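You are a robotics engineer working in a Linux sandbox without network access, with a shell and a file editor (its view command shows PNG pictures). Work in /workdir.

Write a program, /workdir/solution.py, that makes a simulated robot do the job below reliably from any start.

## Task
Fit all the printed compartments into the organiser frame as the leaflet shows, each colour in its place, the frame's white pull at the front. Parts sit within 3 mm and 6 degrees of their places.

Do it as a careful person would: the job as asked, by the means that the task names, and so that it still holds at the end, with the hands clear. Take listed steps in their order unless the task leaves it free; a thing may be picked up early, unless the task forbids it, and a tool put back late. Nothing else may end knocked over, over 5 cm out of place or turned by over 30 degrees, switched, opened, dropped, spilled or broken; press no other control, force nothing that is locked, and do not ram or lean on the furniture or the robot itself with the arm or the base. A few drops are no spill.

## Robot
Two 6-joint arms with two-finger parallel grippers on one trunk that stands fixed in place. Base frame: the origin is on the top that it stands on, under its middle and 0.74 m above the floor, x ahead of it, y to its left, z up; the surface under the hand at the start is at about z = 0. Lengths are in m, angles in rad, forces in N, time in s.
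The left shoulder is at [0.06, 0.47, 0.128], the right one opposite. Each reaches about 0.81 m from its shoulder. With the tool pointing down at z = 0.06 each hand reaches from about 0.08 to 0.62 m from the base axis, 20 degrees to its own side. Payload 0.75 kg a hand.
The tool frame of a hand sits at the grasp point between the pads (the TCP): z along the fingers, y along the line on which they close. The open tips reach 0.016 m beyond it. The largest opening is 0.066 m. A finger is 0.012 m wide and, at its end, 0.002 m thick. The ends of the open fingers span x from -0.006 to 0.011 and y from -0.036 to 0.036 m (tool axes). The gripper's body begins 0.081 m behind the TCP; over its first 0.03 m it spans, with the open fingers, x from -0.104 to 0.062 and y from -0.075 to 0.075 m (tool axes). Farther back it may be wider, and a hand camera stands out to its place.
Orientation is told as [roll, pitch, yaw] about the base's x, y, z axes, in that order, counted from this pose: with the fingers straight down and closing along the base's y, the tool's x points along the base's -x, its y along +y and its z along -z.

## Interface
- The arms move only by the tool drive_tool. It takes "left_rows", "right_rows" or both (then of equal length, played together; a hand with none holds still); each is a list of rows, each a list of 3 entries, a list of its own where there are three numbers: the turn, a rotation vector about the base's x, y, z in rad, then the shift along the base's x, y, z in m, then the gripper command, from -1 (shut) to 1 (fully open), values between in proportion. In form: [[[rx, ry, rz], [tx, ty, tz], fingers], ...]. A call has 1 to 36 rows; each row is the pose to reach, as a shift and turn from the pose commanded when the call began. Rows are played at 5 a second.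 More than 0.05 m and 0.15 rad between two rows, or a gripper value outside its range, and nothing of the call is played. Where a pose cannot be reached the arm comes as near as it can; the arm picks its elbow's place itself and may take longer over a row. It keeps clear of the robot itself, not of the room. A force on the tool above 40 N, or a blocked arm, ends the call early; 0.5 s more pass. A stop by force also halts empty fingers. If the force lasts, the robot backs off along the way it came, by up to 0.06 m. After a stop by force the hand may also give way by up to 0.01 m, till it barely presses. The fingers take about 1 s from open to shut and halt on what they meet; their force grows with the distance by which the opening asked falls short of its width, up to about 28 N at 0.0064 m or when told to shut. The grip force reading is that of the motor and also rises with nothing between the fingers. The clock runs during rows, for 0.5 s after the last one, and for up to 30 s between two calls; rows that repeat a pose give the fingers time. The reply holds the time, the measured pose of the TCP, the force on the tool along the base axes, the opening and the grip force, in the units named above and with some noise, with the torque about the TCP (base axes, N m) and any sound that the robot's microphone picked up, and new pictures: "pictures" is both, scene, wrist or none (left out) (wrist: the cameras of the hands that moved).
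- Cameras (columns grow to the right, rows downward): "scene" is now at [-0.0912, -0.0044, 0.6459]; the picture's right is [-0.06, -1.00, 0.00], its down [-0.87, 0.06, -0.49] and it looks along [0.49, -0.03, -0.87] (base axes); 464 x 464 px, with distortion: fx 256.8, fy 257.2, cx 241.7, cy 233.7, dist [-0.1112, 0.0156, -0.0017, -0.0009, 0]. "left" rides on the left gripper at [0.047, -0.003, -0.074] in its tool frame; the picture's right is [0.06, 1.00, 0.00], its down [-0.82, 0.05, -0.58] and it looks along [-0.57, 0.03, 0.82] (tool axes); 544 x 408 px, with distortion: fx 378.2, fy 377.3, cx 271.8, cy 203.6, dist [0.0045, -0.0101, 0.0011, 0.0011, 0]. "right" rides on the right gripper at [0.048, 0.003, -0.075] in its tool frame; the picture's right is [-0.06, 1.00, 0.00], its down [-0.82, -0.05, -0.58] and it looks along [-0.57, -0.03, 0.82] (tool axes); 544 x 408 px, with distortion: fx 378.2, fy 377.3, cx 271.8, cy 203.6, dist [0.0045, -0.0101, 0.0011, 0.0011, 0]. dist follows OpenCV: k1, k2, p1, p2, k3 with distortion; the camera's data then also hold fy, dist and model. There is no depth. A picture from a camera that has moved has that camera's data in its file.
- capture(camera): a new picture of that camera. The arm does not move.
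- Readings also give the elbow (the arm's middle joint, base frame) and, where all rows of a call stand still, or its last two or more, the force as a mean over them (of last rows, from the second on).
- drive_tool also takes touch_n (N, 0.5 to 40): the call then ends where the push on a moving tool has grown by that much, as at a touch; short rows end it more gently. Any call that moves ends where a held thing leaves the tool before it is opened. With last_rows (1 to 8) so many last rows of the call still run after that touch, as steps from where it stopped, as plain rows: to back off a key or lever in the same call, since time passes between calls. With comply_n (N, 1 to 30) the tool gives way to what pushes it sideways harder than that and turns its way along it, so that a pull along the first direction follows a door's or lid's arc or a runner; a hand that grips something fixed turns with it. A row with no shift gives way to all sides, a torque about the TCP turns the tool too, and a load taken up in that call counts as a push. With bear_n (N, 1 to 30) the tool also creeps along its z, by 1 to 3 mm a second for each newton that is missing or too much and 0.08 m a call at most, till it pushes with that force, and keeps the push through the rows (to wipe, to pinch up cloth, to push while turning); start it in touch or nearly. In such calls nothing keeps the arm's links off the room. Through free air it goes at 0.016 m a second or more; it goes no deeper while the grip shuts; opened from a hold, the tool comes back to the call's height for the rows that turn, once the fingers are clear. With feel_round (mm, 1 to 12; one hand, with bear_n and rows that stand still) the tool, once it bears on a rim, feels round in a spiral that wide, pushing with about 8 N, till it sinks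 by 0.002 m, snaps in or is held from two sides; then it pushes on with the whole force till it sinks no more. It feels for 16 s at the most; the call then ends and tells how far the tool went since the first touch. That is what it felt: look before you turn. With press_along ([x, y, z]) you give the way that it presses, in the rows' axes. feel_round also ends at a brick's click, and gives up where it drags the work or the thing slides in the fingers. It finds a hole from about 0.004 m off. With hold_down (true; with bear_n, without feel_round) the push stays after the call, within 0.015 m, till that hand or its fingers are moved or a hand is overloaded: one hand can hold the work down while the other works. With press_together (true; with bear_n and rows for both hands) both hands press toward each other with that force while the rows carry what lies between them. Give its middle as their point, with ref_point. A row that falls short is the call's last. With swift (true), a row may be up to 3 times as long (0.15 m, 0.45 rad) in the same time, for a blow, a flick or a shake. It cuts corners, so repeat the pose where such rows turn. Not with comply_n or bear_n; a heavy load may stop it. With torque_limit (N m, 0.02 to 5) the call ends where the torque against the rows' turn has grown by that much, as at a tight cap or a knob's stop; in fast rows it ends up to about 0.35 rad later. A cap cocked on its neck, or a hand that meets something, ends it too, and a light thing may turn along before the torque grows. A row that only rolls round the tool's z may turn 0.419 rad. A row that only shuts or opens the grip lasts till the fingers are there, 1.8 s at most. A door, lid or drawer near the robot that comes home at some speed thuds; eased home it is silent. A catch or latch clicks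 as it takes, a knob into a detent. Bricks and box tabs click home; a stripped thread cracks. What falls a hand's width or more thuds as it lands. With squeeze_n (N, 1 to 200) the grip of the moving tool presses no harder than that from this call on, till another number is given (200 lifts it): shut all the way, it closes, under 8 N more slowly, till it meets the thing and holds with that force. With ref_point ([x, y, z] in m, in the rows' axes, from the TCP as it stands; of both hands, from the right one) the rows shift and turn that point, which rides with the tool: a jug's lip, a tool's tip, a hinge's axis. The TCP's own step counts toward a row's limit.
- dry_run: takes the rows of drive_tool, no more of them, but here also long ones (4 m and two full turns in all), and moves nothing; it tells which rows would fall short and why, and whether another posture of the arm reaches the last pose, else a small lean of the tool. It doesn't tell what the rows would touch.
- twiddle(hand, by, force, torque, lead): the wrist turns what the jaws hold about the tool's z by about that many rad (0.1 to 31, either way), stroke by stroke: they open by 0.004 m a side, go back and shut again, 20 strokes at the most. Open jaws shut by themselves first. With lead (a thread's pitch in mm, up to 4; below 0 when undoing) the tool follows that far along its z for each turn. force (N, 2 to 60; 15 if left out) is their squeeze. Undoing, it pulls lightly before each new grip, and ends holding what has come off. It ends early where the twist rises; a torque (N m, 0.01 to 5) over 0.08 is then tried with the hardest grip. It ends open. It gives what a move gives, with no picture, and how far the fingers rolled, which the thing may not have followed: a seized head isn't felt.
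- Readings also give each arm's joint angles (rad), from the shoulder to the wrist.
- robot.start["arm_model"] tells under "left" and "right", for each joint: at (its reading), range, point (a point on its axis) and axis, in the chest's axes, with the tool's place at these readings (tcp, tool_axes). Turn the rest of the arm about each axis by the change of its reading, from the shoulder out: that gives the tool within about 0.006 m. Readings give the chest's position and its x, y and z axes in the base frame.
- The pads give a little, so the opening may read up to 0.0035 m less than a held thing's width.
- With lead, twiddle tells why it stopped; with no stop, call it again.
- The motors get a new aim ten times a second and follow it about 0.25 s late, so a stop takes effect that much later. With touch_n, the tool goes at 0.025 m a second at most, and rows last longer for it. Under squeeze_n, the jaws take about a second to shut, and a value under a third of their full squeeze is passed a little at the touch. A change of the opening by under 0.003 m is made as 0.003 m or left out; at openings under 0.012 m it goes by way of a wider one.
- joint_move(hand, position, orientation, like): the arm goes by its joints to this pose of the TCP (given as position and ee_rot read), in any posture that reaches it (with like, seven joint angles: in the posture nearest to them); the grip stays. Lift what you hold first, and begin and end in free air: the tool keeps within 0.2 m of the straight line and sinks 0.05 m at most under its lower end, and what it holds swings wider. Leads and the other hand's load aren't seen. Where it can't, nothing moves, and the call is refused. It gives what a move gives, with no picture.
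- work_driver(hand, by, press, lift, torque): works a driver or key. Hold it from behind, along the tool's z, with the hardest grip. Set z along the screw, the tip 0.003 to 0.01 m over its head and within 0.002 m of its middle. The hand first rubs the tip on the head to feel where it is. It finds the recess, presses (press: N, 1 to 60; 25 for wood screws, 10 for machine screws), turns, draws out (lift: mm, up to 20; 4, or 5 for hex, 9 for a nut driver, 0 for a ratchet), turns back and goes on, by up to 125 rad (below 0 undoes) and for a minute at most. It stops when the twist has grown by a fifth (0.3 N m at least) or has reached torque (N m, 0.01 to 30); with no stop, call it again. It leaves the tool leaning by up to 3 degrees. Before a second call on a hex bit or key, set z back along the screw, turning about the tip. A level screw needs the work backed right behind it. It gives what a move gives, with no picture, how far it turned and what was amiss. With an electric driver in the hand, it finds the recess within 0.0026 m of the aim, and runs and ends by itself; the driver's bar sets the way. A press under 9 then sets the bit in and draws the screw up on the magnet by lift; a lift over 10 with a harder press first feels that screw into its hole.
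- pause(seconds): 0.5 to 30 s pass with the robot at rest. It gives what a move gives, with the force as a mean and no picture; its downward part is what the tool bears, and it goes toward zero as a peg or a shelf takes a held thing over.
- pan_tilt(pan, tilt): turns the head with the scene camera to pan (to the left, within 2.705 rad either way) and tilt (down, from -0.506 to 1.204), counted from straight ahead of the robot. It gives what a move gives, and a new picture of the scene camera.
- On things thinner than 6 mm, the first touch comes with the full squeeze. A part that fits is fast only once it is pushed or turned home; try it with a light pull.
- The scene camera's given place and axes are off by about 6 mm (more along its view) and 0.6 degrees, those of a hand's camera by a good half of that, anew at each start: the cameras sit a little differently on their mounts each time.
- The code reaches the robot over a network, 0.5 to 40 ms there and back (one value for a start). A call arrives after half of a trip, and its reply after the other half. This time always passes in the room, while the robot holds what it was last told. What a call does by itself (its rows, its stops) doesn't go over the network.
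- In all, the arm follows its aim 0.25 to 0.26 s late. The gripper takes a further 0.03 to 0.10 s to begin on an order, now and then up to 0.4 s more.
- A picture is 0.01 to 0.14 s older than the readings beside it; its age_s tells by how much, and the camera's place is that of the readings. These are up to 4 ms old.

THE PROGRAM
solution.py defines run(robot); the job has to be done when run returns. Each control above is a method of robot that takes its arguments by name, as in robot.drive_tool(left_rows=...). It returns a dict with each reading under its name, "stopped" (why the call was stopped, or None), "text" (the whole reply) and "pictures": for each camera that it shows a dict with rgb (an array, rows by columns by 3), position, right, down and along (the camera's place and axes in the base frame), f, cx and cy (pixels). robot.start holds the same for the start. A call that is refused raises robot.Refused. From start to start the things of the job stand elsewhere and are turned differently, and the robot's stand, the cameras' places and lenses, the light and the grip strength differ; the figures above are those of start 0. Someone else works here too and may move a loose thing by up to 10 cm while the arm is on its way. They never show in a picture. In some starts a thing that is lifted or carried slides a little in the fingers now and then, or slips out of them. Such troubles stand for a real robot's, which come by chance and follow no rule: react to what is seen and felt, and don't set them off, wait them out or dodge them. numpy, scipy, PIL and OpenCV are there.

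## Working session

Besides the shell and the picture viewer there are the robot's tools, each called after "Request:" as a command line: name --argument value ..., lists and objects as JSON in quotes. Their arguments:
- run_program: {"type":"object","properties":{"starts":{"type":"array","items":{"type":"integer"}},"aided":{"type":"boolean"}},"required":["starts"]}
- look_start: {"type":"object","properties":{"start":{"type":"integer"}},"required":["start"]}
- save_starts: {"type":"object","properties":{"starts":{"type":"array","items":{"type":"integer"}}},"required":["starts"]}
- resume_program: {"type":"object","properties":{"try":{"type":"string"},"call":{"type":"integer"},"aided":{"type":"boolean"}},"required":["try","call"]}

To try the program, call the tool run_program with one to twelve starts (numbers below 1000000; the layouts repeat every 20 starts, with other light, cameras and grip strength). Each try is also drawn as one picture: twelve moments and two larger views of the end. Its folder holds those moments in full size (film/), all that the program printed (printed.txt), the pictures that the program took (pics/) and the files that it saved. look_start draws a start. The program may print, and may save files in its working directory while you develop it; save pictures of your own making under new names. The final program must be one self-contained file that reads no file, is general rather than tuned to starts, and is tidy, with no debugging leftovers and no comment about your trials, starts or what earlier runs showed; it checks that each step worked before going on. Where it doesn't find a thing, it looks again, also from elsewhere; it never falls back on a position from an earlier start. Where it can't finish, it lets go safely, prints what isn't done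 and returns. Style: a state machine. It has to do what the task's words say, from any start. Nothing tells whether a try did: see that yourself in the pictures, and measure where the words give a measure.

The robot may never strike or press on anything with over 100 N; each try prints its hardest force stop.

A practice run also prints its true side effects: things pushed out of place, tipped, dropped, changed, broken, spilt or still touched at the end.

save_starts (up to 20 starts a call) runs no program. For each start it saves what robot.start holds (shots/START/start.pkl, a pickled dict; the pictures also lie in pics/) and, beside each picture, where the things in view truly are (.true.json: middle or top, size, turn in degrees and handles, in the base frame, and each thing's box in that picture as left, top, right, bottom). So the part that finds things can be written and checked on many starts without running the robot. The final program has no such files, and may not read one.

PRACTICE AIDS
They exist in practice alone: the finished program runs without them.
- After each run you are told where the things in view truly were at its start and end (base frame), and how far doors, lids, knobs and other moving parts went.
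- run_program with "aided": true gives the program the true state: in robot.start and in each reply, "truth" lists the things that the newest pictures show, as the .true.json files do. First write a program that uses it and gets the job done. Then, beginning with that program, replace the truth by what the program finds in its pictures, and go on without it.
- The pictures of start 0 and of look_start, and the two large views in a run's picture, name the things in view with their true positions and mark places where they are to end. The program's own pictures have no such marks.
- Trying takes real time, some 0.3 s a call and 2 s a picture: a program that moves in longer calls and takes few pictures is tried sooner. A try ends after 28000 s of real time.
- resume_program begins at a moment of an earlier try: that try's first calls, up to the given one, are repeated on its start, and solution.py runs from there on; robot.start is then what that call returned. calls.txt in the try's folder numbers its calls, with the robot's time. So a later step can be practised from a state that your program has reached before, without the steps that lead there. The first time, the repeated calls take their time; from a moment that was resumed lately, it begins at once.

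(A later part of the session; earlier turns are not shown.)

```bash
cd /workdir; cat src/b_vision.py
```

```text
# ------------------------------------------------------------------------------------ vision

CHROMA_LOW, CHROMA_STEP, CHROMA_BINS = -3.5, 0.02, 350


def hue_distances():
    """For each hue, its distance from every bin of the chroma plane."""
    tables = []
    for line in HUES.values():
        image = np.ones((CHROMA_BINS, CHROMA_BINS), np.uint8)
        bins = np.round((np.array(line) - CHROMA_LOW) / CHROMA_STEP).astype(np.int32)
        cv2.polylines(image, [bins], False, 0)
        tables.append(cv2.distanceTransform(image, cv2.DIST_L2, 5) * CHROMA_STEP)
    return np.array(tables)


HUE_DISTANCE = hue_distances()


class Fit:
    """The outcome of fitting edges: a motion of the model and how well the picture backs it."""

    def __init__(self, motion, support=0.0, count=0, spread=np.full(6, np.inf)):
        self.motion, self.support, self.count, self.spread = motion, support, count, spread

    def good(self, support=0.45):
        return self.support >= support and self.count >= 20

    def complete(self):
        """Whether the picture fixes all six degrees of freedom by itself."""
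        return self.good(0.55) and (self.spread < np.repeat((0.3 * DEG, 0.6 * MM), 3)).all()


class Picture:
    """A picture with its camera's pose. `hidden` are convex point sets that block the view."""

    def __init__(self, shot, pose, hidden=(), neutral=None):
        self.shot, self.pose = shot, pose
        rgb = shot["rgb"].astype(np.float32)
        self.tone = cv2.GaussianBlur(np.sqrt(rgb), (0, 0), 0.7)
        self.clear = np.ones(rgb.shape[:2], np.uint8)
        for points in hidden:
            self.mask(points)
        log = np.log(cv2.GaussianBlur(rgb, (0, 0), 0.8) + 6)
        self.chroma = np.dstack([log[..., 0] - log[..., 2],
                                 log[..., 1] - (log[..., 0] + log[..., 2]) / 2])
        self.light = log.mean(2)
        self.neutral = self.find_neutral() if neutral is None else neutral
        bins = np.round((self.chroma - self.neutral - CHROMA_LOW) / CHROMA_STEP).astype(int)
        self.bins = tuple(np.clip(bins, 0, CHROMA_BINS - 1).transpose(2, 0, 1)[::-1])
        self.hues = HUE_DISTANCE.argmin(0).astype(np.uint8)[self.bins]
        wood = self.light[(self.hues == HUE["wood"]) & (self.clear > 0)]
        self.light -= np.percentile(wood if wood.size > 500 else self.light, 70)

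    def project(self, points):
        """The pixels of points; far outside of the picture for those that it cannot show."""
        x, y, z = apply(inv(self.pose), points).T
        x, y = x / np.maximum(z, MM), y / np.maximum(z, MM)
        k1, k2, p1, p2, _ = self.shot["dist"]
        r = np.minimum(x * x + y * y, 2.5)
        gain = 1 + k1 * r + k2 * r * r
        return np.c_[
            self.shot["f"] * (x * gain + 2 * p1 * x * y + p2 * (r + 2 * x * x)) + self.shot["cx"],
            self.shot["fy"] * (y * gain + 2 * p2 * x * y + p1 * (r + 2 * y * y)) + self.shot["cy"]]

    @staticmethod
    def sample(image, pixels, method=cv2.INTER_LINEAR):
        return cv2.remap(image, pixels.astype(np.float32), None, method)

    def silhouette(self, points, margin=0):
        """The pixels that a convex body covers."""
        outline = cv2.convexHull(np.clip(self.project(points), -5000, 5000).round().astype(np.int32))
        image = cv2.fillConvexPoly(np.zeros_like(self.clear), outline, 1)
        return cv2.polylines(image, [outline], True, 1, 2 * margin + 1)

    def mask(self, points, margin=2):
        self.clear &= 1 - self.silhouette(points, margin)

    def keep(self, points):
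        self.clear &= self.silhouette(points)

    def find_neutral(self):
        """The camera's colour cast, from the dark grey frame in the middle of the table."""
        pixels = self.project(grid(np.linspace(0.15, 0.5, 100), np.linspace(-0.2, 0.2, 100), [0]))
        clear, light, chroma = (self.sample(image, pixels[None], cv2.INTER_NEAREST)[0]
                                for image in (self.clear, self.light, self.chroma))
        pale = (clear > 0) & (np.abs(chroma) < (0.5, 0.2)).all(1)
        dark = pale & (light < np.percentile(self.light, 90) - 0.6)
        return np.median(chroma[dark], 0) if dark.sum() > 50 else np.zeros(2)

    def likeness(self, colour):
        """From -1 to 1 for each pixel: how much it looks like that colour."""
        hue = HUE.get(colour, HUE["neutral"])
        lead = np.delete(HUE_DISTANCE, hue, 0).min(0) - HUE_DISTANCE[hue]
        score = np.clip(lead[self.bins] / 0.15, -1, 1)
        if colour == "white":
            score = np.minimum(score, np.clip((self.light + 0.95) / 0.25, 0, 1))
        elif colour == "grey":
            score = np.minimum(score, np.clip((-0.3 - self.light) / 0.3, 0, 1))
        return score.astype(np.float32)

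    def top_view(self, score, middle, radius, step):
        """A square map of the score on the level plane through `middle`, indexed [y, x]."""
        axis = np.arange(-round(radius / step), round(radius / step) + 1) * step
        points = grid(axis, axis, [0])[:, (1, 0, 2)] + middle
        pixels = self.project(points).reshape(len(axis), len(axis), 2)
        return self.sample(score * self.clear, pixels), axis

    def peaks(self, score, middle, radius, size, count):
        """Where the score is highest over patches of about that size."""
        step = 4 * MM
        view, axis = self.top_view(score, middle, radius, step)
        view = cv2.GaussianBlur(np.maximum(view, 0), (0, 0), size / step / 3)
        found = []
        while len(found) < count and view.max() > 0.12:
            place = cv2.minMaxLoc(view)[3]
            found.append(middle[:2] + axis[list(place)])
            cv2.circle(view, place, round(size / step), 0, -1)
        return found

    def search(self, score, body, guess, reach, sweep):
        """Slides and turns a body's silhouette over the score. Returns its pose and the match.

        The match is 1 where the score is full inside of the silhouette and least around it.
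        """
        corners = body.corners()
        size = norm(np.vstack(corners)[:, :2], axis=1).max()
        eye, pose = self.pose[:3, 3], guess
        for step, turn_step in ((size / 16, 8 * DEG), (size / 32, 3 * DEG), (size / 50, DEG)):
            middle = apply(pose, np.vstack(corners)).mean(0)
            ring = max(2, round(6 * MM / step))
            half = round((size + 40 * MM) / step) + ring
            slide = round(reach / step)
            view, _ = self.top_view(score, middle, (half + slide) * step, step)
            results = []
            for angle in turn_step * np.arange(-(sweep // turn_step), sweep // turn_step + 1):
                turned = shift(*pose[:3, 3]) @ turn(2, angle) @ shift(*-pose[:3, 3]) @ pose
                inside = np.zeros((2 * half + 1,) * 2, np.float32)
                for points in corners:
                    rays = apply(turned, points) - eye
                    cast = eye[:2] + rays[:, :2] * (middle[2] - eye[2]) / rays[:, 2:]
                    pixels = np.round(((cast - middle[:2]) / step + half) * 16).astype(np.int32)
                    cv2.fillConvexPoly(inside, cv2.convexHull(pixels), 1, shift=4)
                around = 0.3 * (cv2.dilate(inside, np.ones((2 * ring + 1,) * 2, np.uint8)) - inside)
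                response = cv2.matchTemplate(view, inside - around, cv2.TM_CCORR) - around.sum()
                _, total, _, place = cv2.minMaxLoc(response)
                results.append((total, shift(*(np.array(place) - slide) * step) @ turned,
                                total / max(inside.sum(), 1)))
            _, pose, match = max(results, key=lambda result: result[0])
            reach, sweep = max(4 * step, reach / 3), 1.6 * turn_step
        return pose, match

    def mean(self, score, points):
        """The mean score at those of the points that are in clear view, and their number."""
        if not len(points):
            return 0.0, 0
        pixels = self.project(points)[None]
        seen = self.sample(self.clear, pixels, cv2.INTER_NEAREST) > 0
        return self.sample(score, pixels)[seen].sum() / max(seen.sum(), 1), seen.sum()

    def visible(self, edges, solids):
        eye = self.pose[:3, 3]
        sight = eye - edges[:, :3]
        slope = (sight * edges[:, 6:9]).sum(1) / np.abs(sight[:, 2])
        pixels = self.project(edges[:, :3])
        keep = ((slope > edges[:, 11]) & (slope < edges[:, 12]) & (pixels > 4).all(1)
                & (pixels < np.array(self.clear.shape[::-1]) - 5).all(1))
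        columns, rows = pixels[keep].astype(int).T
        edges = edges[keep][self.clear[rows, columns] > 0]
        return edges[~solids.hide(edges[:, :3], eye)]

    def crossings(self, edges, pixels, normals, width):
        """Along each edge's normal: for every offset, the nearest fitting step and its weight."""
        offsets = np.arange(-2 * width, 2 * width + 1) / 2
        line = np.arange(-2 * width - 10, 2 * width + 11) / 2
        spots = pixels[:, None] + line[:, None] * normals[:, None]
        along = normals[:, None, ::-1] * (1, -1)
        tone = sum(self.sample(self.tone, spots + k * along, cv2.INTER_CUBIC)
                   for k in (-2, 0, 2)) / 3
        change = tone[:, 12:-8] - tone[:, 8:-12]
        strength = np.where(edges[:, 10:11] == 0, norm(change, axis=2),
                            change.sum(2) * edges[:, 10:11] / np.sqrt(3))
        matches = self.sample(self.hues, spots, cv2.INTER_NEAREST) == edges[:, 9:10]
        hue_fits = (edges[:, 9:10] == ANY_HUE) | np.any(
            [matches[:, 10 + k:10 + k + len(offsets)] for k in (3, 6, 10)], 0)
        before, after = np.roll(strength, 1, 1), np.roll(strength, -1, 1)
        peak = (strength > before) & (strength >= after) & (strength > 0.25) & hue_fits
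        peak[:, [0, -1]] = False
        exact = offsets + (after - before) / 4 / np.maximum(2 * strength - before - after, 1e-6)
        index = np.arange(len(offsets))
        left = np.maximum.accumulate(np.where(peak, index, -1000), 1)
        right = np.minimum.accumulate(np.where(peak, index, 1000)[:, ::-1], 1)[:, ::-1]
        nearest = np.clip(np.where(index - left < right - index, left, right), 0, index[-1])
        weight = peak * np.clip((strength - 0.15) / 0.45, 0, 1)
        return (np.take_along_axis(exact * peak, nearest, 1),
                np.take_along_axis(weight, nearest, 1))

    def fit(self, edges, solids, pivot, sigma, blockers=Boxes()):
        """Moves a model onto the picture's edges, from many starts around where it is expected.

        `sigma` is how far it may turn and shift, in the axes of `pivot`. The model's own `solids`
        move with it, the `blockers` do not.
        """
        random = np.random.default_rng(0)
        sigma = np.maximum(sigma, 1e-6)
        state = np.zeros(6)

        def motion(scaled):
            return pivot @ from_twist(scaled * sigma) @ inv(pivot)

        for starts, scatter, windows in ((400, 1.2, (6, 4, 3, 2, 1.4, 1)), (80, 0.3, (3, 2, 1.4, 1)),
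                                         (1, 0.0, (1.4, 1, 0.8, 0.8))):
            moved = motion(state)
            seen = self.visible(edges_at(moved, edges), solids.at(moved) + blockers)
            if len(seen) < 20:
                return Fit(np.eye(4))
            points = seen[:, :3]
            pixels = self.project(points)
            normals = (self.project(points + 1e-4 * seen[:, 3:6]) - pixels)[:, ::-1] * (1, -1)
            normals /= norm(normals, axis=1)[:, None]
            towards = self.project(points + 1e-4 * seen[:, 6:9]) - pixels
            normals *= np.sign((towards * normals).sum(1))[:, None]
            slopes = np.stack([
                ((self.project(apply(motion(state + nudge) @ inv(moved), points)) - pixels)
                 * normals).sum(1) / 1e-3 for nudge in 1e-3 * np.eye(6)], 1)
            width = int(np.clip(2.5 * scatter * norm(slopes, axis=1).max(), 4, 60))
            nearest, strength = self.crossings(seen, pixels, normals, width)
            squares = (slopes[:, :, None] * slopes[:, None]).reshape(-1, 36)
            steps = random.normal(0, scatter, (starts, 6)) * random.uniform(0.3, 1, (starts, 1))
            steps[0] = 0
            rows = np.arange(len(seen))
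            for window in windows:
                offsets = steps @ slopes.T
                columns = np.clip((2 * (offsets + width) + 0.5).astype(int), 0, 4 * width)
                misses = nearest[rows, columns] - offsets
                weights = strength[rows, columns] * np.exp(-0.5 * (misses / window) ** 2)
                stiffness = (weights @ squares).reshape(-1, 6, 6) / window ** 2
                pull = (weights * misses) @ slopes / window ** 2 - 2 * (state + steps)
                steps = steps + np.linalg.solve(stiffness + 2 * np.eye(6), pull[..., None])[..., 0]
            best = np.argmax(weights.sum(1) - ((state + steps) ** 2).sum(1))
            state = state + steps[best]
        spread = sigma * np.sqrt(np.diag(inv(stiffness[best] + 1e-6 * np.eye(6))))
        return Fit(motion(state), weights[best].mean(), weights[best].sum(), spread)


def sigmas(turns, shifts):
    """Six spreads from degrees and millimetres; single numbers hold for all three axes."""
    return np.r_[np.ones(3) * turns * DEG, np.ones(3) * shifts * MM]


def camera_pose(shot):
    pose = shift(*shot["position"])
    pose[:3, :3] = Rotation.from_matrix(np.c_[shot["right"], shot["down"], shot["along"]]).as_matrix()
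    return pose
```

```bash
cd /workdir; cat src/c_arm.py
```

```text
# -------------------------------------------------------------------------------------- arms

UPPER_ARM = np.array([0.05955, 0, 0.3])
FOREARM = 0.3
WRIST_TO_TCP = 0.1997
FLANGE = turn(1, np.pi / 2)
JOINT_LOW = np.array([-2.0, -1.7, 0.4, -2.9, 0.2, -3.0])
JOINT_HIGH = np.array([2.0, 1.2, 3.0, 2.9, 2.15, 3.0])
JOINT_RESERVE = np.array([0.1, 0.03, 0.15, 0.1, 0.1, 0.17])  # kept free for corrections
MAX_ROWS = 36


class Setback(Exception):
    """A step did not work out; the job goes on from a new survey."""


class Arm:
    """One arm: its kinematics, what the pictures tell of its errors, and its motions."""

    def __init__(self, robot, name):
        self.robot, self.name = robot, name
        self.side = 1 if name == "left" else -1
        self.shoulder = np.array([0.06, 0.47 * self.side, 0.128])
        self.read(robot.start)
        self.restart()
        self.mount = inv(self.reading) @ camera_pose(robot.start["pictures"][name])
        self.calibrated = False
        self.neutral = None
        self.opening = FULL_OPENING
        self.bias = None  # from the head camera's view of the frame to this hand's view of it
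        # Kalman filter of the joints' zero errors and of the places of the things seen.
        self.estimate = np.zeros(6)
        self.covariance = np.diag(np.square(np.array([1, 1.5, 1.5, 2, 2, 3]) * DEG))
        self.landmarks = {}

    def links(self, joints):
        """The poses of the elbow, the wrist and the tool."""
        elbow = shift(*self.shoulder) @ turn(2, joints[0]) @ turn(1, joints[1]) @ shift(*UPPER_ARM)
        wrist = elbow @ turn(1, joints[2] - np.pi / 2) @ shift(FOREARM)
        tool = wrist @ turn(0, joints[3]) @ turn(1, joints[4]) @ turn(0, joints[5])
        return elbow, wrist, tool @ shift(WRIST_TO_TCP) @ FLANGE

    def forward(self, joints):
        return self.links(joints)[2]

    def inverse(self, pose):
        """The joints for a pose; beyond the reach, those of the stretched arm."""
        x, y, z = pose[:3, 3] - WRIST_TO_TCP * pose[:3, 2] - self.shoulder
        upper, crank = norm(UPPER_ARM), np.arctan2(UPPER_ARM[0], UPPER_ARM[2])
        span = np.clip(norm((x, y, z)), 0.05, upper + FOREARM - 1e-6)
        swing = np.arctan2(y, x)
        lift = (np.arctan2(np.hypot(x, y), z) - crank
                - np.arccos((upper ** 2 + span ** 2 - FOREARM ** 2) / (2 * upper * span)))
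        bend = (np.pi + crank
                - np.arccos((upper ** 2 + FOREARM ** 2 - span ** 2) / (2 * upper * FOREARM)))
        rest = (turn(2, swing) @ turn(1, lift + bend - np.pi / 2)).T[:3, :3] @ (pose @ FLANGE.T)[:3, :3]
        return np.array([swing, lift, bend, np.arctan2(rest[1, 0], -rest[2, 0]),
                         np.arccos(np.clip(rest[0, 0], -1, 1)), np.arctan2(rest[0, 1], rest[0, 2])])

    @property
    def pose(self):
        """Where the tool truly is, as far as is known."""
        return self.forward(self.joints + self.estimate[:6])

    def solve(self, pose):
        """The joint readings that bring the tool to a pose."""
        return self.inverse(pose) - self.estimate[:6]

    def reaches(self, *poses, reserve=1.0):
        joints = np.array([self.solve(pose) for pose in poses])
        return bool(((joints > JOINT_LOW + reserve * JOINT_RESERVE)
                     & (joints < JOINT_HIGH - reserve * JOINT_RESERVE)).all())

    def learn(self, thing, seen, level):
        """Improves the joints' zero errors by the sight of a thing that stands at that level."""
        relative = inv(self.pose) @ seen
        if thing not in self.landmarks:
            self.landmarks[thing] = len(self.estimate)
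            self.estimate = np.r_[self.estimate, flat(seen)]
            self.covariance = np.pad(self.covariance, (0, 3))
            self.covariance[-3:, -3:] = np.eye(3)
        place = self.landmarks[thing] + np.arange(3)

        def miss(state):
            sight = self.forward(self.joints + state[:6]) @ relative
            return to_twist(inv(planar(*state[place], level)) @ sight)

        for moved in (False, True):
            if moved:
                self.estimate[place] = flat(seen)
                self.covariance[place] = self.covariance[:, place] = 0
                self.covariance[place, place] = 1
            error = miss(self.estimate)
            slopes = np.zeros((6, len(self.estimate)))
            for k in np.r_[:6, place]:
                slopes[:, k] = (miss(self.estimate + 1e-5 * np.eye(slopes.shape[1])[k]) - error) / 1e-5
            spread = inv(slopes @ self.covariance @ slopes.T + np.diag(sigmas(0.4, 1.3) ** 2))
            if error @ spread @ error < 25:
                gain = self.covariance @ slopes.T @ spread
                self.estimate -= gain @ error
                self.covariance -= gain @ slopes @ self.covariance
                break
        return self.pose @ relative

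    def read(self, reply):
        self.reading = shift(*reply[self.name + "_position"])
        self.reading[:3, :3] = Rotation.from_euler("xyz", reply[self.name + "_ee_rot"]).as_matrix()
        self.reading = self.reading @ DOWN
        self.joints = self.inverse(self.reading)
        self.width = reply[self.name + "_width"]

    def restart(self):
        """Takes the present pose as the commanded one."""
        self.command = self.reading
        self.aim = self.joints  # the command without its lead against friction
        self.lead = np.zeros(6)  # from -1 to 1: the way that each joint went last
        self.trail = np.zeros(3), np.eye(4)  # how far the tool rests off its aim

    def between(self, start, end, count):
        """Joints along a way on which the wrist goes straight and a held thing stays level."""
        a, b = (self.forward(joints) @ shift(z=-WRIST_TO_TCP) for joints in (start, end))
        yaw = (end - start) @ (1, 0, 0, 0, 0, -1)
        rest = to_twist(turn(2, -yaw) @ b @ inv(a)) * (1, 1, 1, 0, 0, 0)
        for share in np.arange(1, count + 1) / count:
            pose = turn(2, share * yaw) @ from_twist(share * rest) @ a
            pose[:3, 3] = a[:3, 3] + share * (b - a)[:3, 3]
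            pose[2, 3] += WRIST_TO_TCP * (a[2, 2] + share * (b - a)[2, 2] - pose[2, 2])
            joints = self.inverse(pose @ shift(z=WRIST_TO_TCP))
            roll = start[5] + share * (end - start)[5]
            joints[5] = np.clip(roll + wrap(joints[5] - roll), JOINT_LOW[5], JOINT_HIGH[5])
            yield joints

    def commands(self, pose, stride):
        """The commands that lead to a pose. Each joint is led by the width of its friction."""
        goal = shift(*-self.trail[0]) @ self.forward(self.solve(pose)) @ inv(self.trail[1])
        start, end = self.aim, self.inverse(goal)
        change = to_twist(inv(self.forward(start)) @ goal)
        rolled = abs((end - start) @ (1, 0, 0, 0, 0, -1))
        count = int(max(norm(change[3:]) / stride, max(norm(change[:3]), rolled) / 0.11)) + 1
        for joints in self.between(start, end, count):
            self.lead = np.clip(self.lead + (joints - self.aim) / 0.002, -1, 1)
            self.aim = joints
            radius = norm(self.forward(joints)[:2, 3] - self.shoulder[:2])
            friction = np.array([3, 5.5 + 16 * radius, 7.5, 3, 5, 3]) * 1e-3
            yield self.forward(joints + friction * self.lead)

    def play(self, commands, pictures="none"):
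        """Sends the commands as rows, in as many calls as it takes."""
        poses = [self.command]
        for command in commands:
            last = poses[-1]
            change = to_twist(inv(last) @ command)
            count = int(max(norm(change[3:]) / 0.047, norm(change[:3]) / 0.14)) + 1
            poses += [last @ from_twist(change * (k + 1) / count) for k in range(count)]
        fingers = 2 * self.opening / FULL_OPENING - 1
        while len(poses) > 1:
            rows = []
            for pose in poses[1:MAX_ROWS + 1]:
                turned = to_twist(pose @ inv(self.command))[:3]
                if norm(turned) > 2.8:
                    break
                rows.append([turned.tolist(), (pose - self.command)[:3, 3].tolist(), fingers])
            poses = poses[len(rows):]
            reply = self.robot.drive_tool(**{self.name + "_rows": rows},
                                          pictures=pictures if len(poses) == 1 else "none")
            self.command = poses[0]
            self.read(reply)
            if reply["stopped"] or "out of reach" in reply["text"]:
                self.restart()
                raise Setback(f"the {self.name} arm stopped: {reply['stopped'] or 'out of reach'}")
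        return reply

    def move(self, *poses, stride=30 * MM, free=True, look=False):
        """Goes through the poses. `free` tells that the hand will touch nothing at the end."""
        if not self.reaches(*poses, reserve=0):
            raise Setback(f"a pose is out of the {self.name} arm's reach")
        commands = [command for pose in poses for command in self.commands(pose, stride)]
        reply = self.play(commands + commands[-1:], "wrist" if look else "none")
        if free:
            aimed = self.forward(self.aim)
            turned = inv(aimed) @ self.reading
            turned[:3, 3] = 0
            self.trail = (self.reading - aimed)[:3, 3], turned
        return self.picture(reply) if look else None

    def settle(self, pose, tolerance=MM):
        """Goes to a pose in free air and repeats that till the readings agree."""
        for _ in range(3):
            self.move(pose, stride=10 * MM)
            miss = (self.pose - pose)[:3, 3]
            if norm(miss[:2]) < tolerance and abs(miss[2]) < 2.5 * tolerance:
                break

    def set_fingers(self, opening):
        self.opening = opening
        self.play([self.command] * 2)

    def picture(self, reply=None):
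        reply = reply or self.robot.capture(camera=self.name)
        finger = finger_points(self.width, (0, 43, 62))
        hidden = [apply(self.pose, finger * (1, side, 1)) for side in (1, -1)]
        return Picture(reply["pictures"][self.name], self.pose @ self.mount, hidden, self.neutral)

    def calibrate(self):
        """Finds the camera's true place on its mount from the outlines of the fingers."""
        shot = self.robot.capture(camera=self.name)["pictures"][self.name]
        picture = Picture(shot, self.mount, neutral=np.zeros(2))
        fit = picture.fit(finger_edges(self.width), Boxes(), np.eye(4), sigmas(0, (3, 3, 4.5)))
        if fit.good(0.55) and (fit.spread[3:] < 0.3 * MM).all():
            self.mount = inv(fit.motion) @ self.mount
            self.calibrated = True

    def outlines(self):
        """Convex point sets that together cover the arm."""
        elbow, wrist, tool = self.links(self.joints)
        ball = 45 * MM * CUBE
        spots = self.shoulder * (1, 1, 0), self.shoulder, elbow[:3, 3], wrist[:3, 3]
        return ([np.vstack([a + ball, b + ball]) for a, b in zip(spots, spots[1:])]
                + [np.vstack([apply(tool, hand_points(self.width)), wrist[:3, 3] + ball])])
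```

```bash
cd /workdir; cat src/d_plan.py src/e_scene.py
```

```text
# ---------------------------------------------------------------------------------- planning

GRIP_DEPTH = 13 * MM
GRIP_OPENINGS = (66 * MM, 56 * MM)
RELEASE_OPENING = 54 * MM
PINCH_OPENING = 24 * MM
PINCH_HEIGHT = 15 * MM
CARRY_LEVEL = 80 * MM  # of the underside of a carried part
LEANS = np.array([0, 8, -8, 16, -16, 24, -24]) * DEG
FRAME_HOME = np.array([0.255, 0.0, -np.pi / 2])


def fingertips_at(x, y, z, yaw, lean=0.0):
    """The tool's pose with its fingertips at a point, leaning about the line they close on."""
    return planar(x, y, yaw, z) @ turn(1, lean) @ DOWN @ shift(*-PAD)


def raised(pose, height):
    return shift(z=height) @ pose


def clearance(obstacles, pose, points):
    return obstacles.distance(apply(pose, points)).min()


def grip_spots(part):
    """Places and directions in which the fingers span the part's width on flat walls."""
    for yaw in np.arange(4) * np.pi / 2:
        along, across = turn(2, yaw)[:2, :2].T
        spots = {tuple(np.round(cell + offset * along, 4)) for cell in part.cells
                 for offset in np.arange(-3, 4) * 7.5 * MM}
        for spot in map(np.array, sorted(spots)):
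            ends = spot - 12 * MM * along, spot + 12 * MM * along
            if all(part.covers(end) and not part.covers(end + PITCH * across)
                   and not part.covers(end - PITCH * across) for end in ends):
                yield spot, yaw, abs(spot @ along)


def release_height(part_in_slot, grip, obstacles):
    """How far above its seat the part has to be let go, for the fingers to touch nothing."""
    points = np.vstack([hand_points(2 * PART_HALF), hand_points(RELEASE_OPENING)])
    for height in np.arange(0, 30) * MM:
        if clearance(obstacles, part_in_slot @ shift(z=height) @ grip, points) > 1.2 * MM:
            return height
    return np.inf


class Grasp:
    """A way to move a part: the tool's pose on it, the opening and the part's turn in its slot."""

    def __init__(self, cost, arm, grip, opening, symmetry):
        self.cost, self.arm, self.grip, self.opening = cost, arm, grip, opening
        self.symmetry = symmetry


def plan_grasp(arm, part, pose, slot, around_part, around_slot):
    """The best way for an arm to take a part from its pose to its slot, or None."""
    options = []
    for spot, yaw, imbalance in grip_spots(part):
        for lean in LEANS:
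            grip = fingertips_at(*spot, PART_HEIGHT - GRIP_DEPTH, yaw, lean)
            if not arm.reaches(pose @ grip, raised(pose @ grip, CARRY_LEVEL - pose[2, 3])):
                continue
            for symmetry in part.symmetries:
                target = slot @ symmetry @ grip
                if arm.reaches(target, raised(target, CARRY_LEVEL - FRAME_FLOOR)):
                    rolls = np.array([arm.solve(pose @ grip)[5], arm.solve(target)[5]])
                    cost = (imbalance / MM * 0.1 + abs(lean) / DEG * 0.1
                            + 0.2 * np.ptp(rolls) + 0.15 * np.abs(rolls).sum())
                    options.append((cost, grip, symmetry))
    best = None
    for cost, grip, symmetry in sorted(options, key=lambda option: option[0]):
        if best and cost > best.cost:
            break
        cost += release_height(slot @ symmetry, grip, around_slot) / MM * 0.08
        for opening in GRIP_OPENINGS:
            points = hand_points(opening)
            room = clearance(around_part, pose @ grip, points)
            own = clearance(part.body, grip, points)
            total = cost + max(0, 10 - room / MM) ** 2 * 0.05 + (FULL_OPENING - opening) / MM * 0.05
            if room > -4 * MM and own > 3 * MM and total < (best.cost if best else np.inf):
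                best = Grasp(total, arm, grip, opening, symmetry)
    return best


def viewpoint(arm, target, distance, yaw, obstacles):
    """A pose from which the hand's camera has the target in mid-picture, near a wanted yaw."""
    points = hand_points(FULL_OPENING)
    choices = grid(np.arange(-6, 6) * 30, (0, 12, 24, -12, 35), (1, 0.8)) * (DEG, DEG, 1)
    for swing, lean, share in sorted(choices, key=lambda c: abs(c[0]) + 2 * abs(c[1]) - 4 * c[2]):
        pose = planar(*target[:2], yaw + swing, target[2]) @ turn(1, lean) @ DOWN
        pose = pose @ shift(*share * distance * np.array([0.52, 0, -0.85])) @ shift(-0.048, 0, 0.075)
        if (arm.reaches(pose) and pose[2, 3] > CARRY_LEVEL + 15 * MM
                and clearance(obstacles, pose, points) > 25 * MM):
            return pose
    raise Setback(f"the {arm.name} hand finds no place to look from")


def plan_slide(frame, obstacles):
    """Poses along which the frame slides between the obstacles to its home, pull to the front."""
    step = 5 * MM
    xs, ys = np.arange(-0.1, 0.75, step), np.arange(-0.45, 0.45, step)
    floor = grid(xs, ys, [4 * MM])
    room = np.minimum(obstacles.distance(floor), norm(floor[:, :2], axis=1) - POLE_FOOT)
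    room = room.reshape(len(xs), len(ys)).astype(np.float32)
    x, y, yaw = flat(frame.pose)
    sweep = wrap(FRAME_HOME[2] - yaw)
    yaws = yaw + sweep * np.r_[np.zeros(20), np.linspace(0, 1, int(abs(sweep) / 0.06) + 2),
                               np.ones(12)]
    outline = cv2.convexHull(np.float32(np.vstack((frame.body + frame.pull).corners())[:, :2]))[:, 0]
    moves = grid(range(-2, 3), range(-2, 3))
    total = np.full(room.shape, np.inf)
    total[round((x - xs[0]) / step), round((y - ys[0]) / step)] = 0
    origins = []
    for angle in yaws:
        footprint = np.zeros((71, 71), np.uint8)
        corners = (outline @ turn(2, angle)[:2, :2].T)[:, ::-1] / step + 35
        cv2.fillConvexPoly(footprint, np.round(corners * 16).astype(np.int32), 1, shift=4)
        squeeze = np.maximum(15 - cv2.erode(room, footprint) / MM, 0) ** 2 * 0.02
        arrivals = np.array([np.roll(total, move, (0, 1)) + 0.1 * norm(move) ** 2 for move in moves])
        origins.append(arrivals.argmin(0))
        total = arrivals.min(0) + squeeze
    astray = np.hypot(xs[:, None] - FRAME_HOME[0], ys - FRAME_HOME[1]) / MM
    cell = np.array(np.unravel_index(np.argmin(total + 0.3 * astray), room.shape))
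    way = []
    for angle, origin in zip(yaws[::-1], origins[::-1]):
        place = xs[cell[0]], ys[cell[1]], angle
        if not way or place != way[-1]:
            way.append(place)
        cell = cell - moves[origin[tuple(cell)]]
    return [planar(*place) for place in way[::-1]]


def pinch_spots():
    """Poses of the tool on the frame's wall, beside each cell of the border."""
    for k in range(4):
        a, b = np.roll(FRAME_HALF, k)
        for along in np.arange(-b + 28 * MM, b - 27 * MM, PITCH / 2):
            for yaw in (np.pi / 2, -np.pi / 2):
                for lean in LEANS[:5]:
                    grip = fingertips_at(a - 2.5 * MM, along, PINCH_HEIGHT, yaw, lean)
                    yield turn(2, k * np.pi / 2) @ grip, abs(along) / MM * 0.01 + abs(lean) / DEG * 0.05


def plan_pinch(arms, way, contents, surroundings):
    """The arm and the grip that take the frame farthest along a way, and how many poses far."""
    open_hand, shut_hand = hand_points(PINCH_OPENING), hand_points(5 * MM)
    best = np.inf, None, None, 0
    for grip, cost in pinch_spots():
        if (clearance(contents, grip, open_hand) < 4 * MM
                or clearance(surroundings, way[0] @ grip, open_hand) < 8 * MM):
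            continue
        for arm in arms:
            count, roll = 0, arm.solve(way[0] @ grip)[5]
            for pose in (place @ grip for place in way):
                last_roll, roll = roll, arm.solve(pose)[5]
                if (not arm.reaches(pose, raised(pose, 70 * MM)) or abs(roll - last_roll) > 1
                        or clearance(surroundings, pose, shut_hand) < 8 * MM):
                    break
                count += 1
            total = cost + len(way) - count + 0.1 * abs(roll)
            if count > 1 and total < best[0]:
                best = total, arm, grip, count
    return best[1:]


# ------------------------------------------------------------------------------------- scene

WORK_MIDDLE = np.array([0.35, 0.0, 0.02])
WORK_RADIUS = 0.62


class Scene:
    """What is known of the things on the table, in the head camera's view of them."""

    def __init__(self):
        self.frame = Frame()
        self.parts = [Part(letter, colour) for letter, colour in STEPS]
        self.leaflet = None
        self.boards = Boxes()
        self.neutral = None

    def seated(self):
        return [part for part in self.parts if part.seated]

    def loose(self):
        return [part for part in self.parts if not part.seated]

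    def contents(self):
        """The seated parts, in the frame's axes."""
        return sum((part.body.at(part.slot) for part in self.seated()), Boxes())

    def surroundings(self, but=None):
        """All that stands outside of the frame."""
        return sum((part.body.at(part.pose) for part in self.loose()
                    if part is not but and part.pose is not None), self.leaflet + POLE + self.boards)

    def frame_model(self, pose):
        """The edges and the solids of the frame and all that is seated in it."""
        seated = self.seated()
        edges = np.vstack([self.frame.edges] + [edges_at(p.slot, p.edges) for p in seated])
        solids = sum((p.walls.at(p.slot) for p in seated), self.frame.walls)
        return edges_at(pose, edges), solids.at(pose)

    @staticmethod
    def frame_likeness(picture):
        return np.where(picture.hues == HUE["wood"], -1, 1).astype(np.float32)

    def frame_agrees(self, picture, pose, blockers):
        """Whether the frame's outline is where the pose has it, and not a cell farther on."""
        eye = picture.pose[:3, 3]
        bare = np.float32(picture.hues == HUE["wood"])
        dark = np.float32((picture.hues == HUE["neutral"]) & (picture.light < -0.7))
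        outer = blockers + (self.frame.body + self.contents()).at(pose) + self.surroundings()
        for k in range(4):
            a, b = np.roll(FRAME_HALF, k)
            along = np.linspace(-b, b, 40) * 0.9
            side = pose @ turn(2, k * np.pi / 2)
            within = apply(side, grid(a - np.arange(10, 35, 5) * MM, along, [FRAME_FLOOR]))
            beyond = apply(side, grid(a + np.arange(10, 40, 5) * MM, along, [12 * MM]))
            for wrong, points, solids in ((bare, within, blockers), (dark, beyond, outer)):
                share, count = picture.mean(wrong, points[~solids.hide(points, eye)])
                if count > 10 and share > 0.5:
                    return False
        return True

    def find_frame(self, picture):
        """The frame's pose, with the pull told by its white, or None."""
        score = self.frame_likeness(picture)
        body = self.frame.body + self.contents()
        dark = np.where(picture.light < -0.6, score, -1)
        seeds = picture.peaks(dark, WORK_MIDDLE, 0.22, 0.15, 2)
        found = [picture.search(score, body, planar(*seed, 0), 0.1, np.pi / 2) for seed in seeds]
        pose, match = max(found, key=lambda pair: pair[1], default=(None, 0))
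        if match < 0.55:
            return None
        choices = pose, pose @ turn(2, np.pi)
        if self.frame.pose is not None and self.seated():
            return max(choices, key=lambda choice: choice[:3, 0] @ self.frame.pose[:3, 0])
        white = np.where(picture.hues == HUE["wood"], 0.3, 1) * np.exp(picture.light)
        pulls = [max(picture.mean(np.float32(white), apply(choice, line))[0]
                     for line in grid((-104, -101, -98, -107, -110), np.arange(-25, 26, 5), [22])
                     [:, (1, 0, 2)].reshape(5, -1, 3) * MM) for choice in choices]
        return choices[np.argmax(pulls)] if max(pulls) > 1.25 * min(pulls) else None

    def find_leaflet(self, picture):
        """Finds the lower edge of the leaflet: paper behind it, wood before it and at its sides."""
        step = 4 * MM
        middle = np.array([0.57, 0, 0])
        view, axis = picture.top_view(self.frame_likeness(picture), middle, 0.48, step)
        half = round(LEAFLET_HALF / step)
        template = -np.ones((2 * half + 17, 17), np.float32)
        template[8:-8, 8:] = 1
        response = cv2.filter2D(view, -1, template)
        response[:, np.abs(axis) > 0.12] = response[np.abs(axis) > 0.22] = -np.inf
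        x, y = middle[:2] + axis[list(cv2.minMaxLoc(response)[3])]
        self.leaflet = leaflet_boxes(shift(x, y))

    def find_boards(self, picture):
        """Finds each board as the even, pale patch of wood that lies around its parts."""
        wood = picture.hues == HUE["wood"]
        redness = picture.chroma[..., 0]
        for side in (1, -1):
            places = np.array([part.pose[:3, 3] for part in self.loose()
                               if part.pose is not None and side * part.pose[1, 3] > 0.05])
            if len(places) < 2:
                continue
            middle = (places.min(0) + places.max(0)) / 2
            patch = picture.silhouette(middle + 0.1 * CUBE * (1, 1, 0)) & picture.clear & wood
            even = np.clip((np.median(redness[patch > 0]) + 0.04 - redness) / 0.03, -1, 1)
            score = np.float32(np.where(wood & (picture.clear > 0), even, 0.5))
            whole = Picture(picture.shot, picture.pose, neutral=picture.neutral)
            pose, _ = whole.search(score, BOARD, shift(*middle[:2]), 0.05, 0.3)
            fit = picture.fit(edges_at(pose, BOARD_EDGES), Boxes(), pose, sigmas((0, 0, 3), (12, 12, 0)))
            if fit.good(0.35):
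                self.boards += BOARD.at(fit.motion @ pose)

    def level_at(self, place):
        off_boards = self.boards.items and self.boards.distance(np.r_[place[:2], 0][None])[0] > 0
        return 0.0 if off_boards else BOARD_HEIGHT

    def find_parts(self, picture, held):
        """Finds the loose parts outside of the frame; the pose of one that is not found is None."""
        for points in (self.frame.body + self.frame.pull + self.contents()).at(self.frame.pose).corners():
            picture.mask(points)
        loose = sorted((part for part in self.loose() if part is not held),
                       key=lambda part: part.hue == HUE["neutral"])
        for part in loose:
            score = picture.likeness(part.colour)
            found = [picture.search(score, part.core, shift(*seed, self.level_at(seed)), 0.04,
                                    np.pi / len(part.symmetries))
                     for seed in picture.peaks(score, WORK_MIDDLE, WORK_RADIUS, PITCH, 4)]
            pose, match = max(found, key=lambda pair: pair[1], default=(None, 0))
            part.pose = pose if match > 0.4 else None
            if part.pose is not None:
                for points in part.body.at(pose).corners():
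                    picture.mask(points, 0)
        twins = [part for part in loose if part.colour == "yellow" and part.pose is not None]
        if len(twins) == 2 and twins[0].pose[1, 3] < twins[1].pose[1, 3]:
            twins[0].pose, twins[1].pose = twins[1].pose, twins[0].pose

    def update(self, picture, held=None):
        """Takes in a picture of the head camera. Tells whether the frame was found."""
        self.neutral = picture.neutral
        if self.leaflet is None:
            self.find_leaflet(picture)
        for points in self.leaflet.corners():
            picture.mask(points, 0)
        picture.keep(grid(np.linspace(0.08, 0.62, 5), np.linspace(-0.58, 0.58, 9), (0, 0.04)))
        pose = self.find_frame(picture)
        if pose is None:
            return False
        fit = picture.fit(*self.frame_model(pose), pose, sigmas((0, 0, 1.5), (5, 5, 0)))
        self.frame.pose = fit.motion @ pose
        self.find_parts(picture, held)
        if not self.boards.items:
            self.find_boards(picture)
        return True
```

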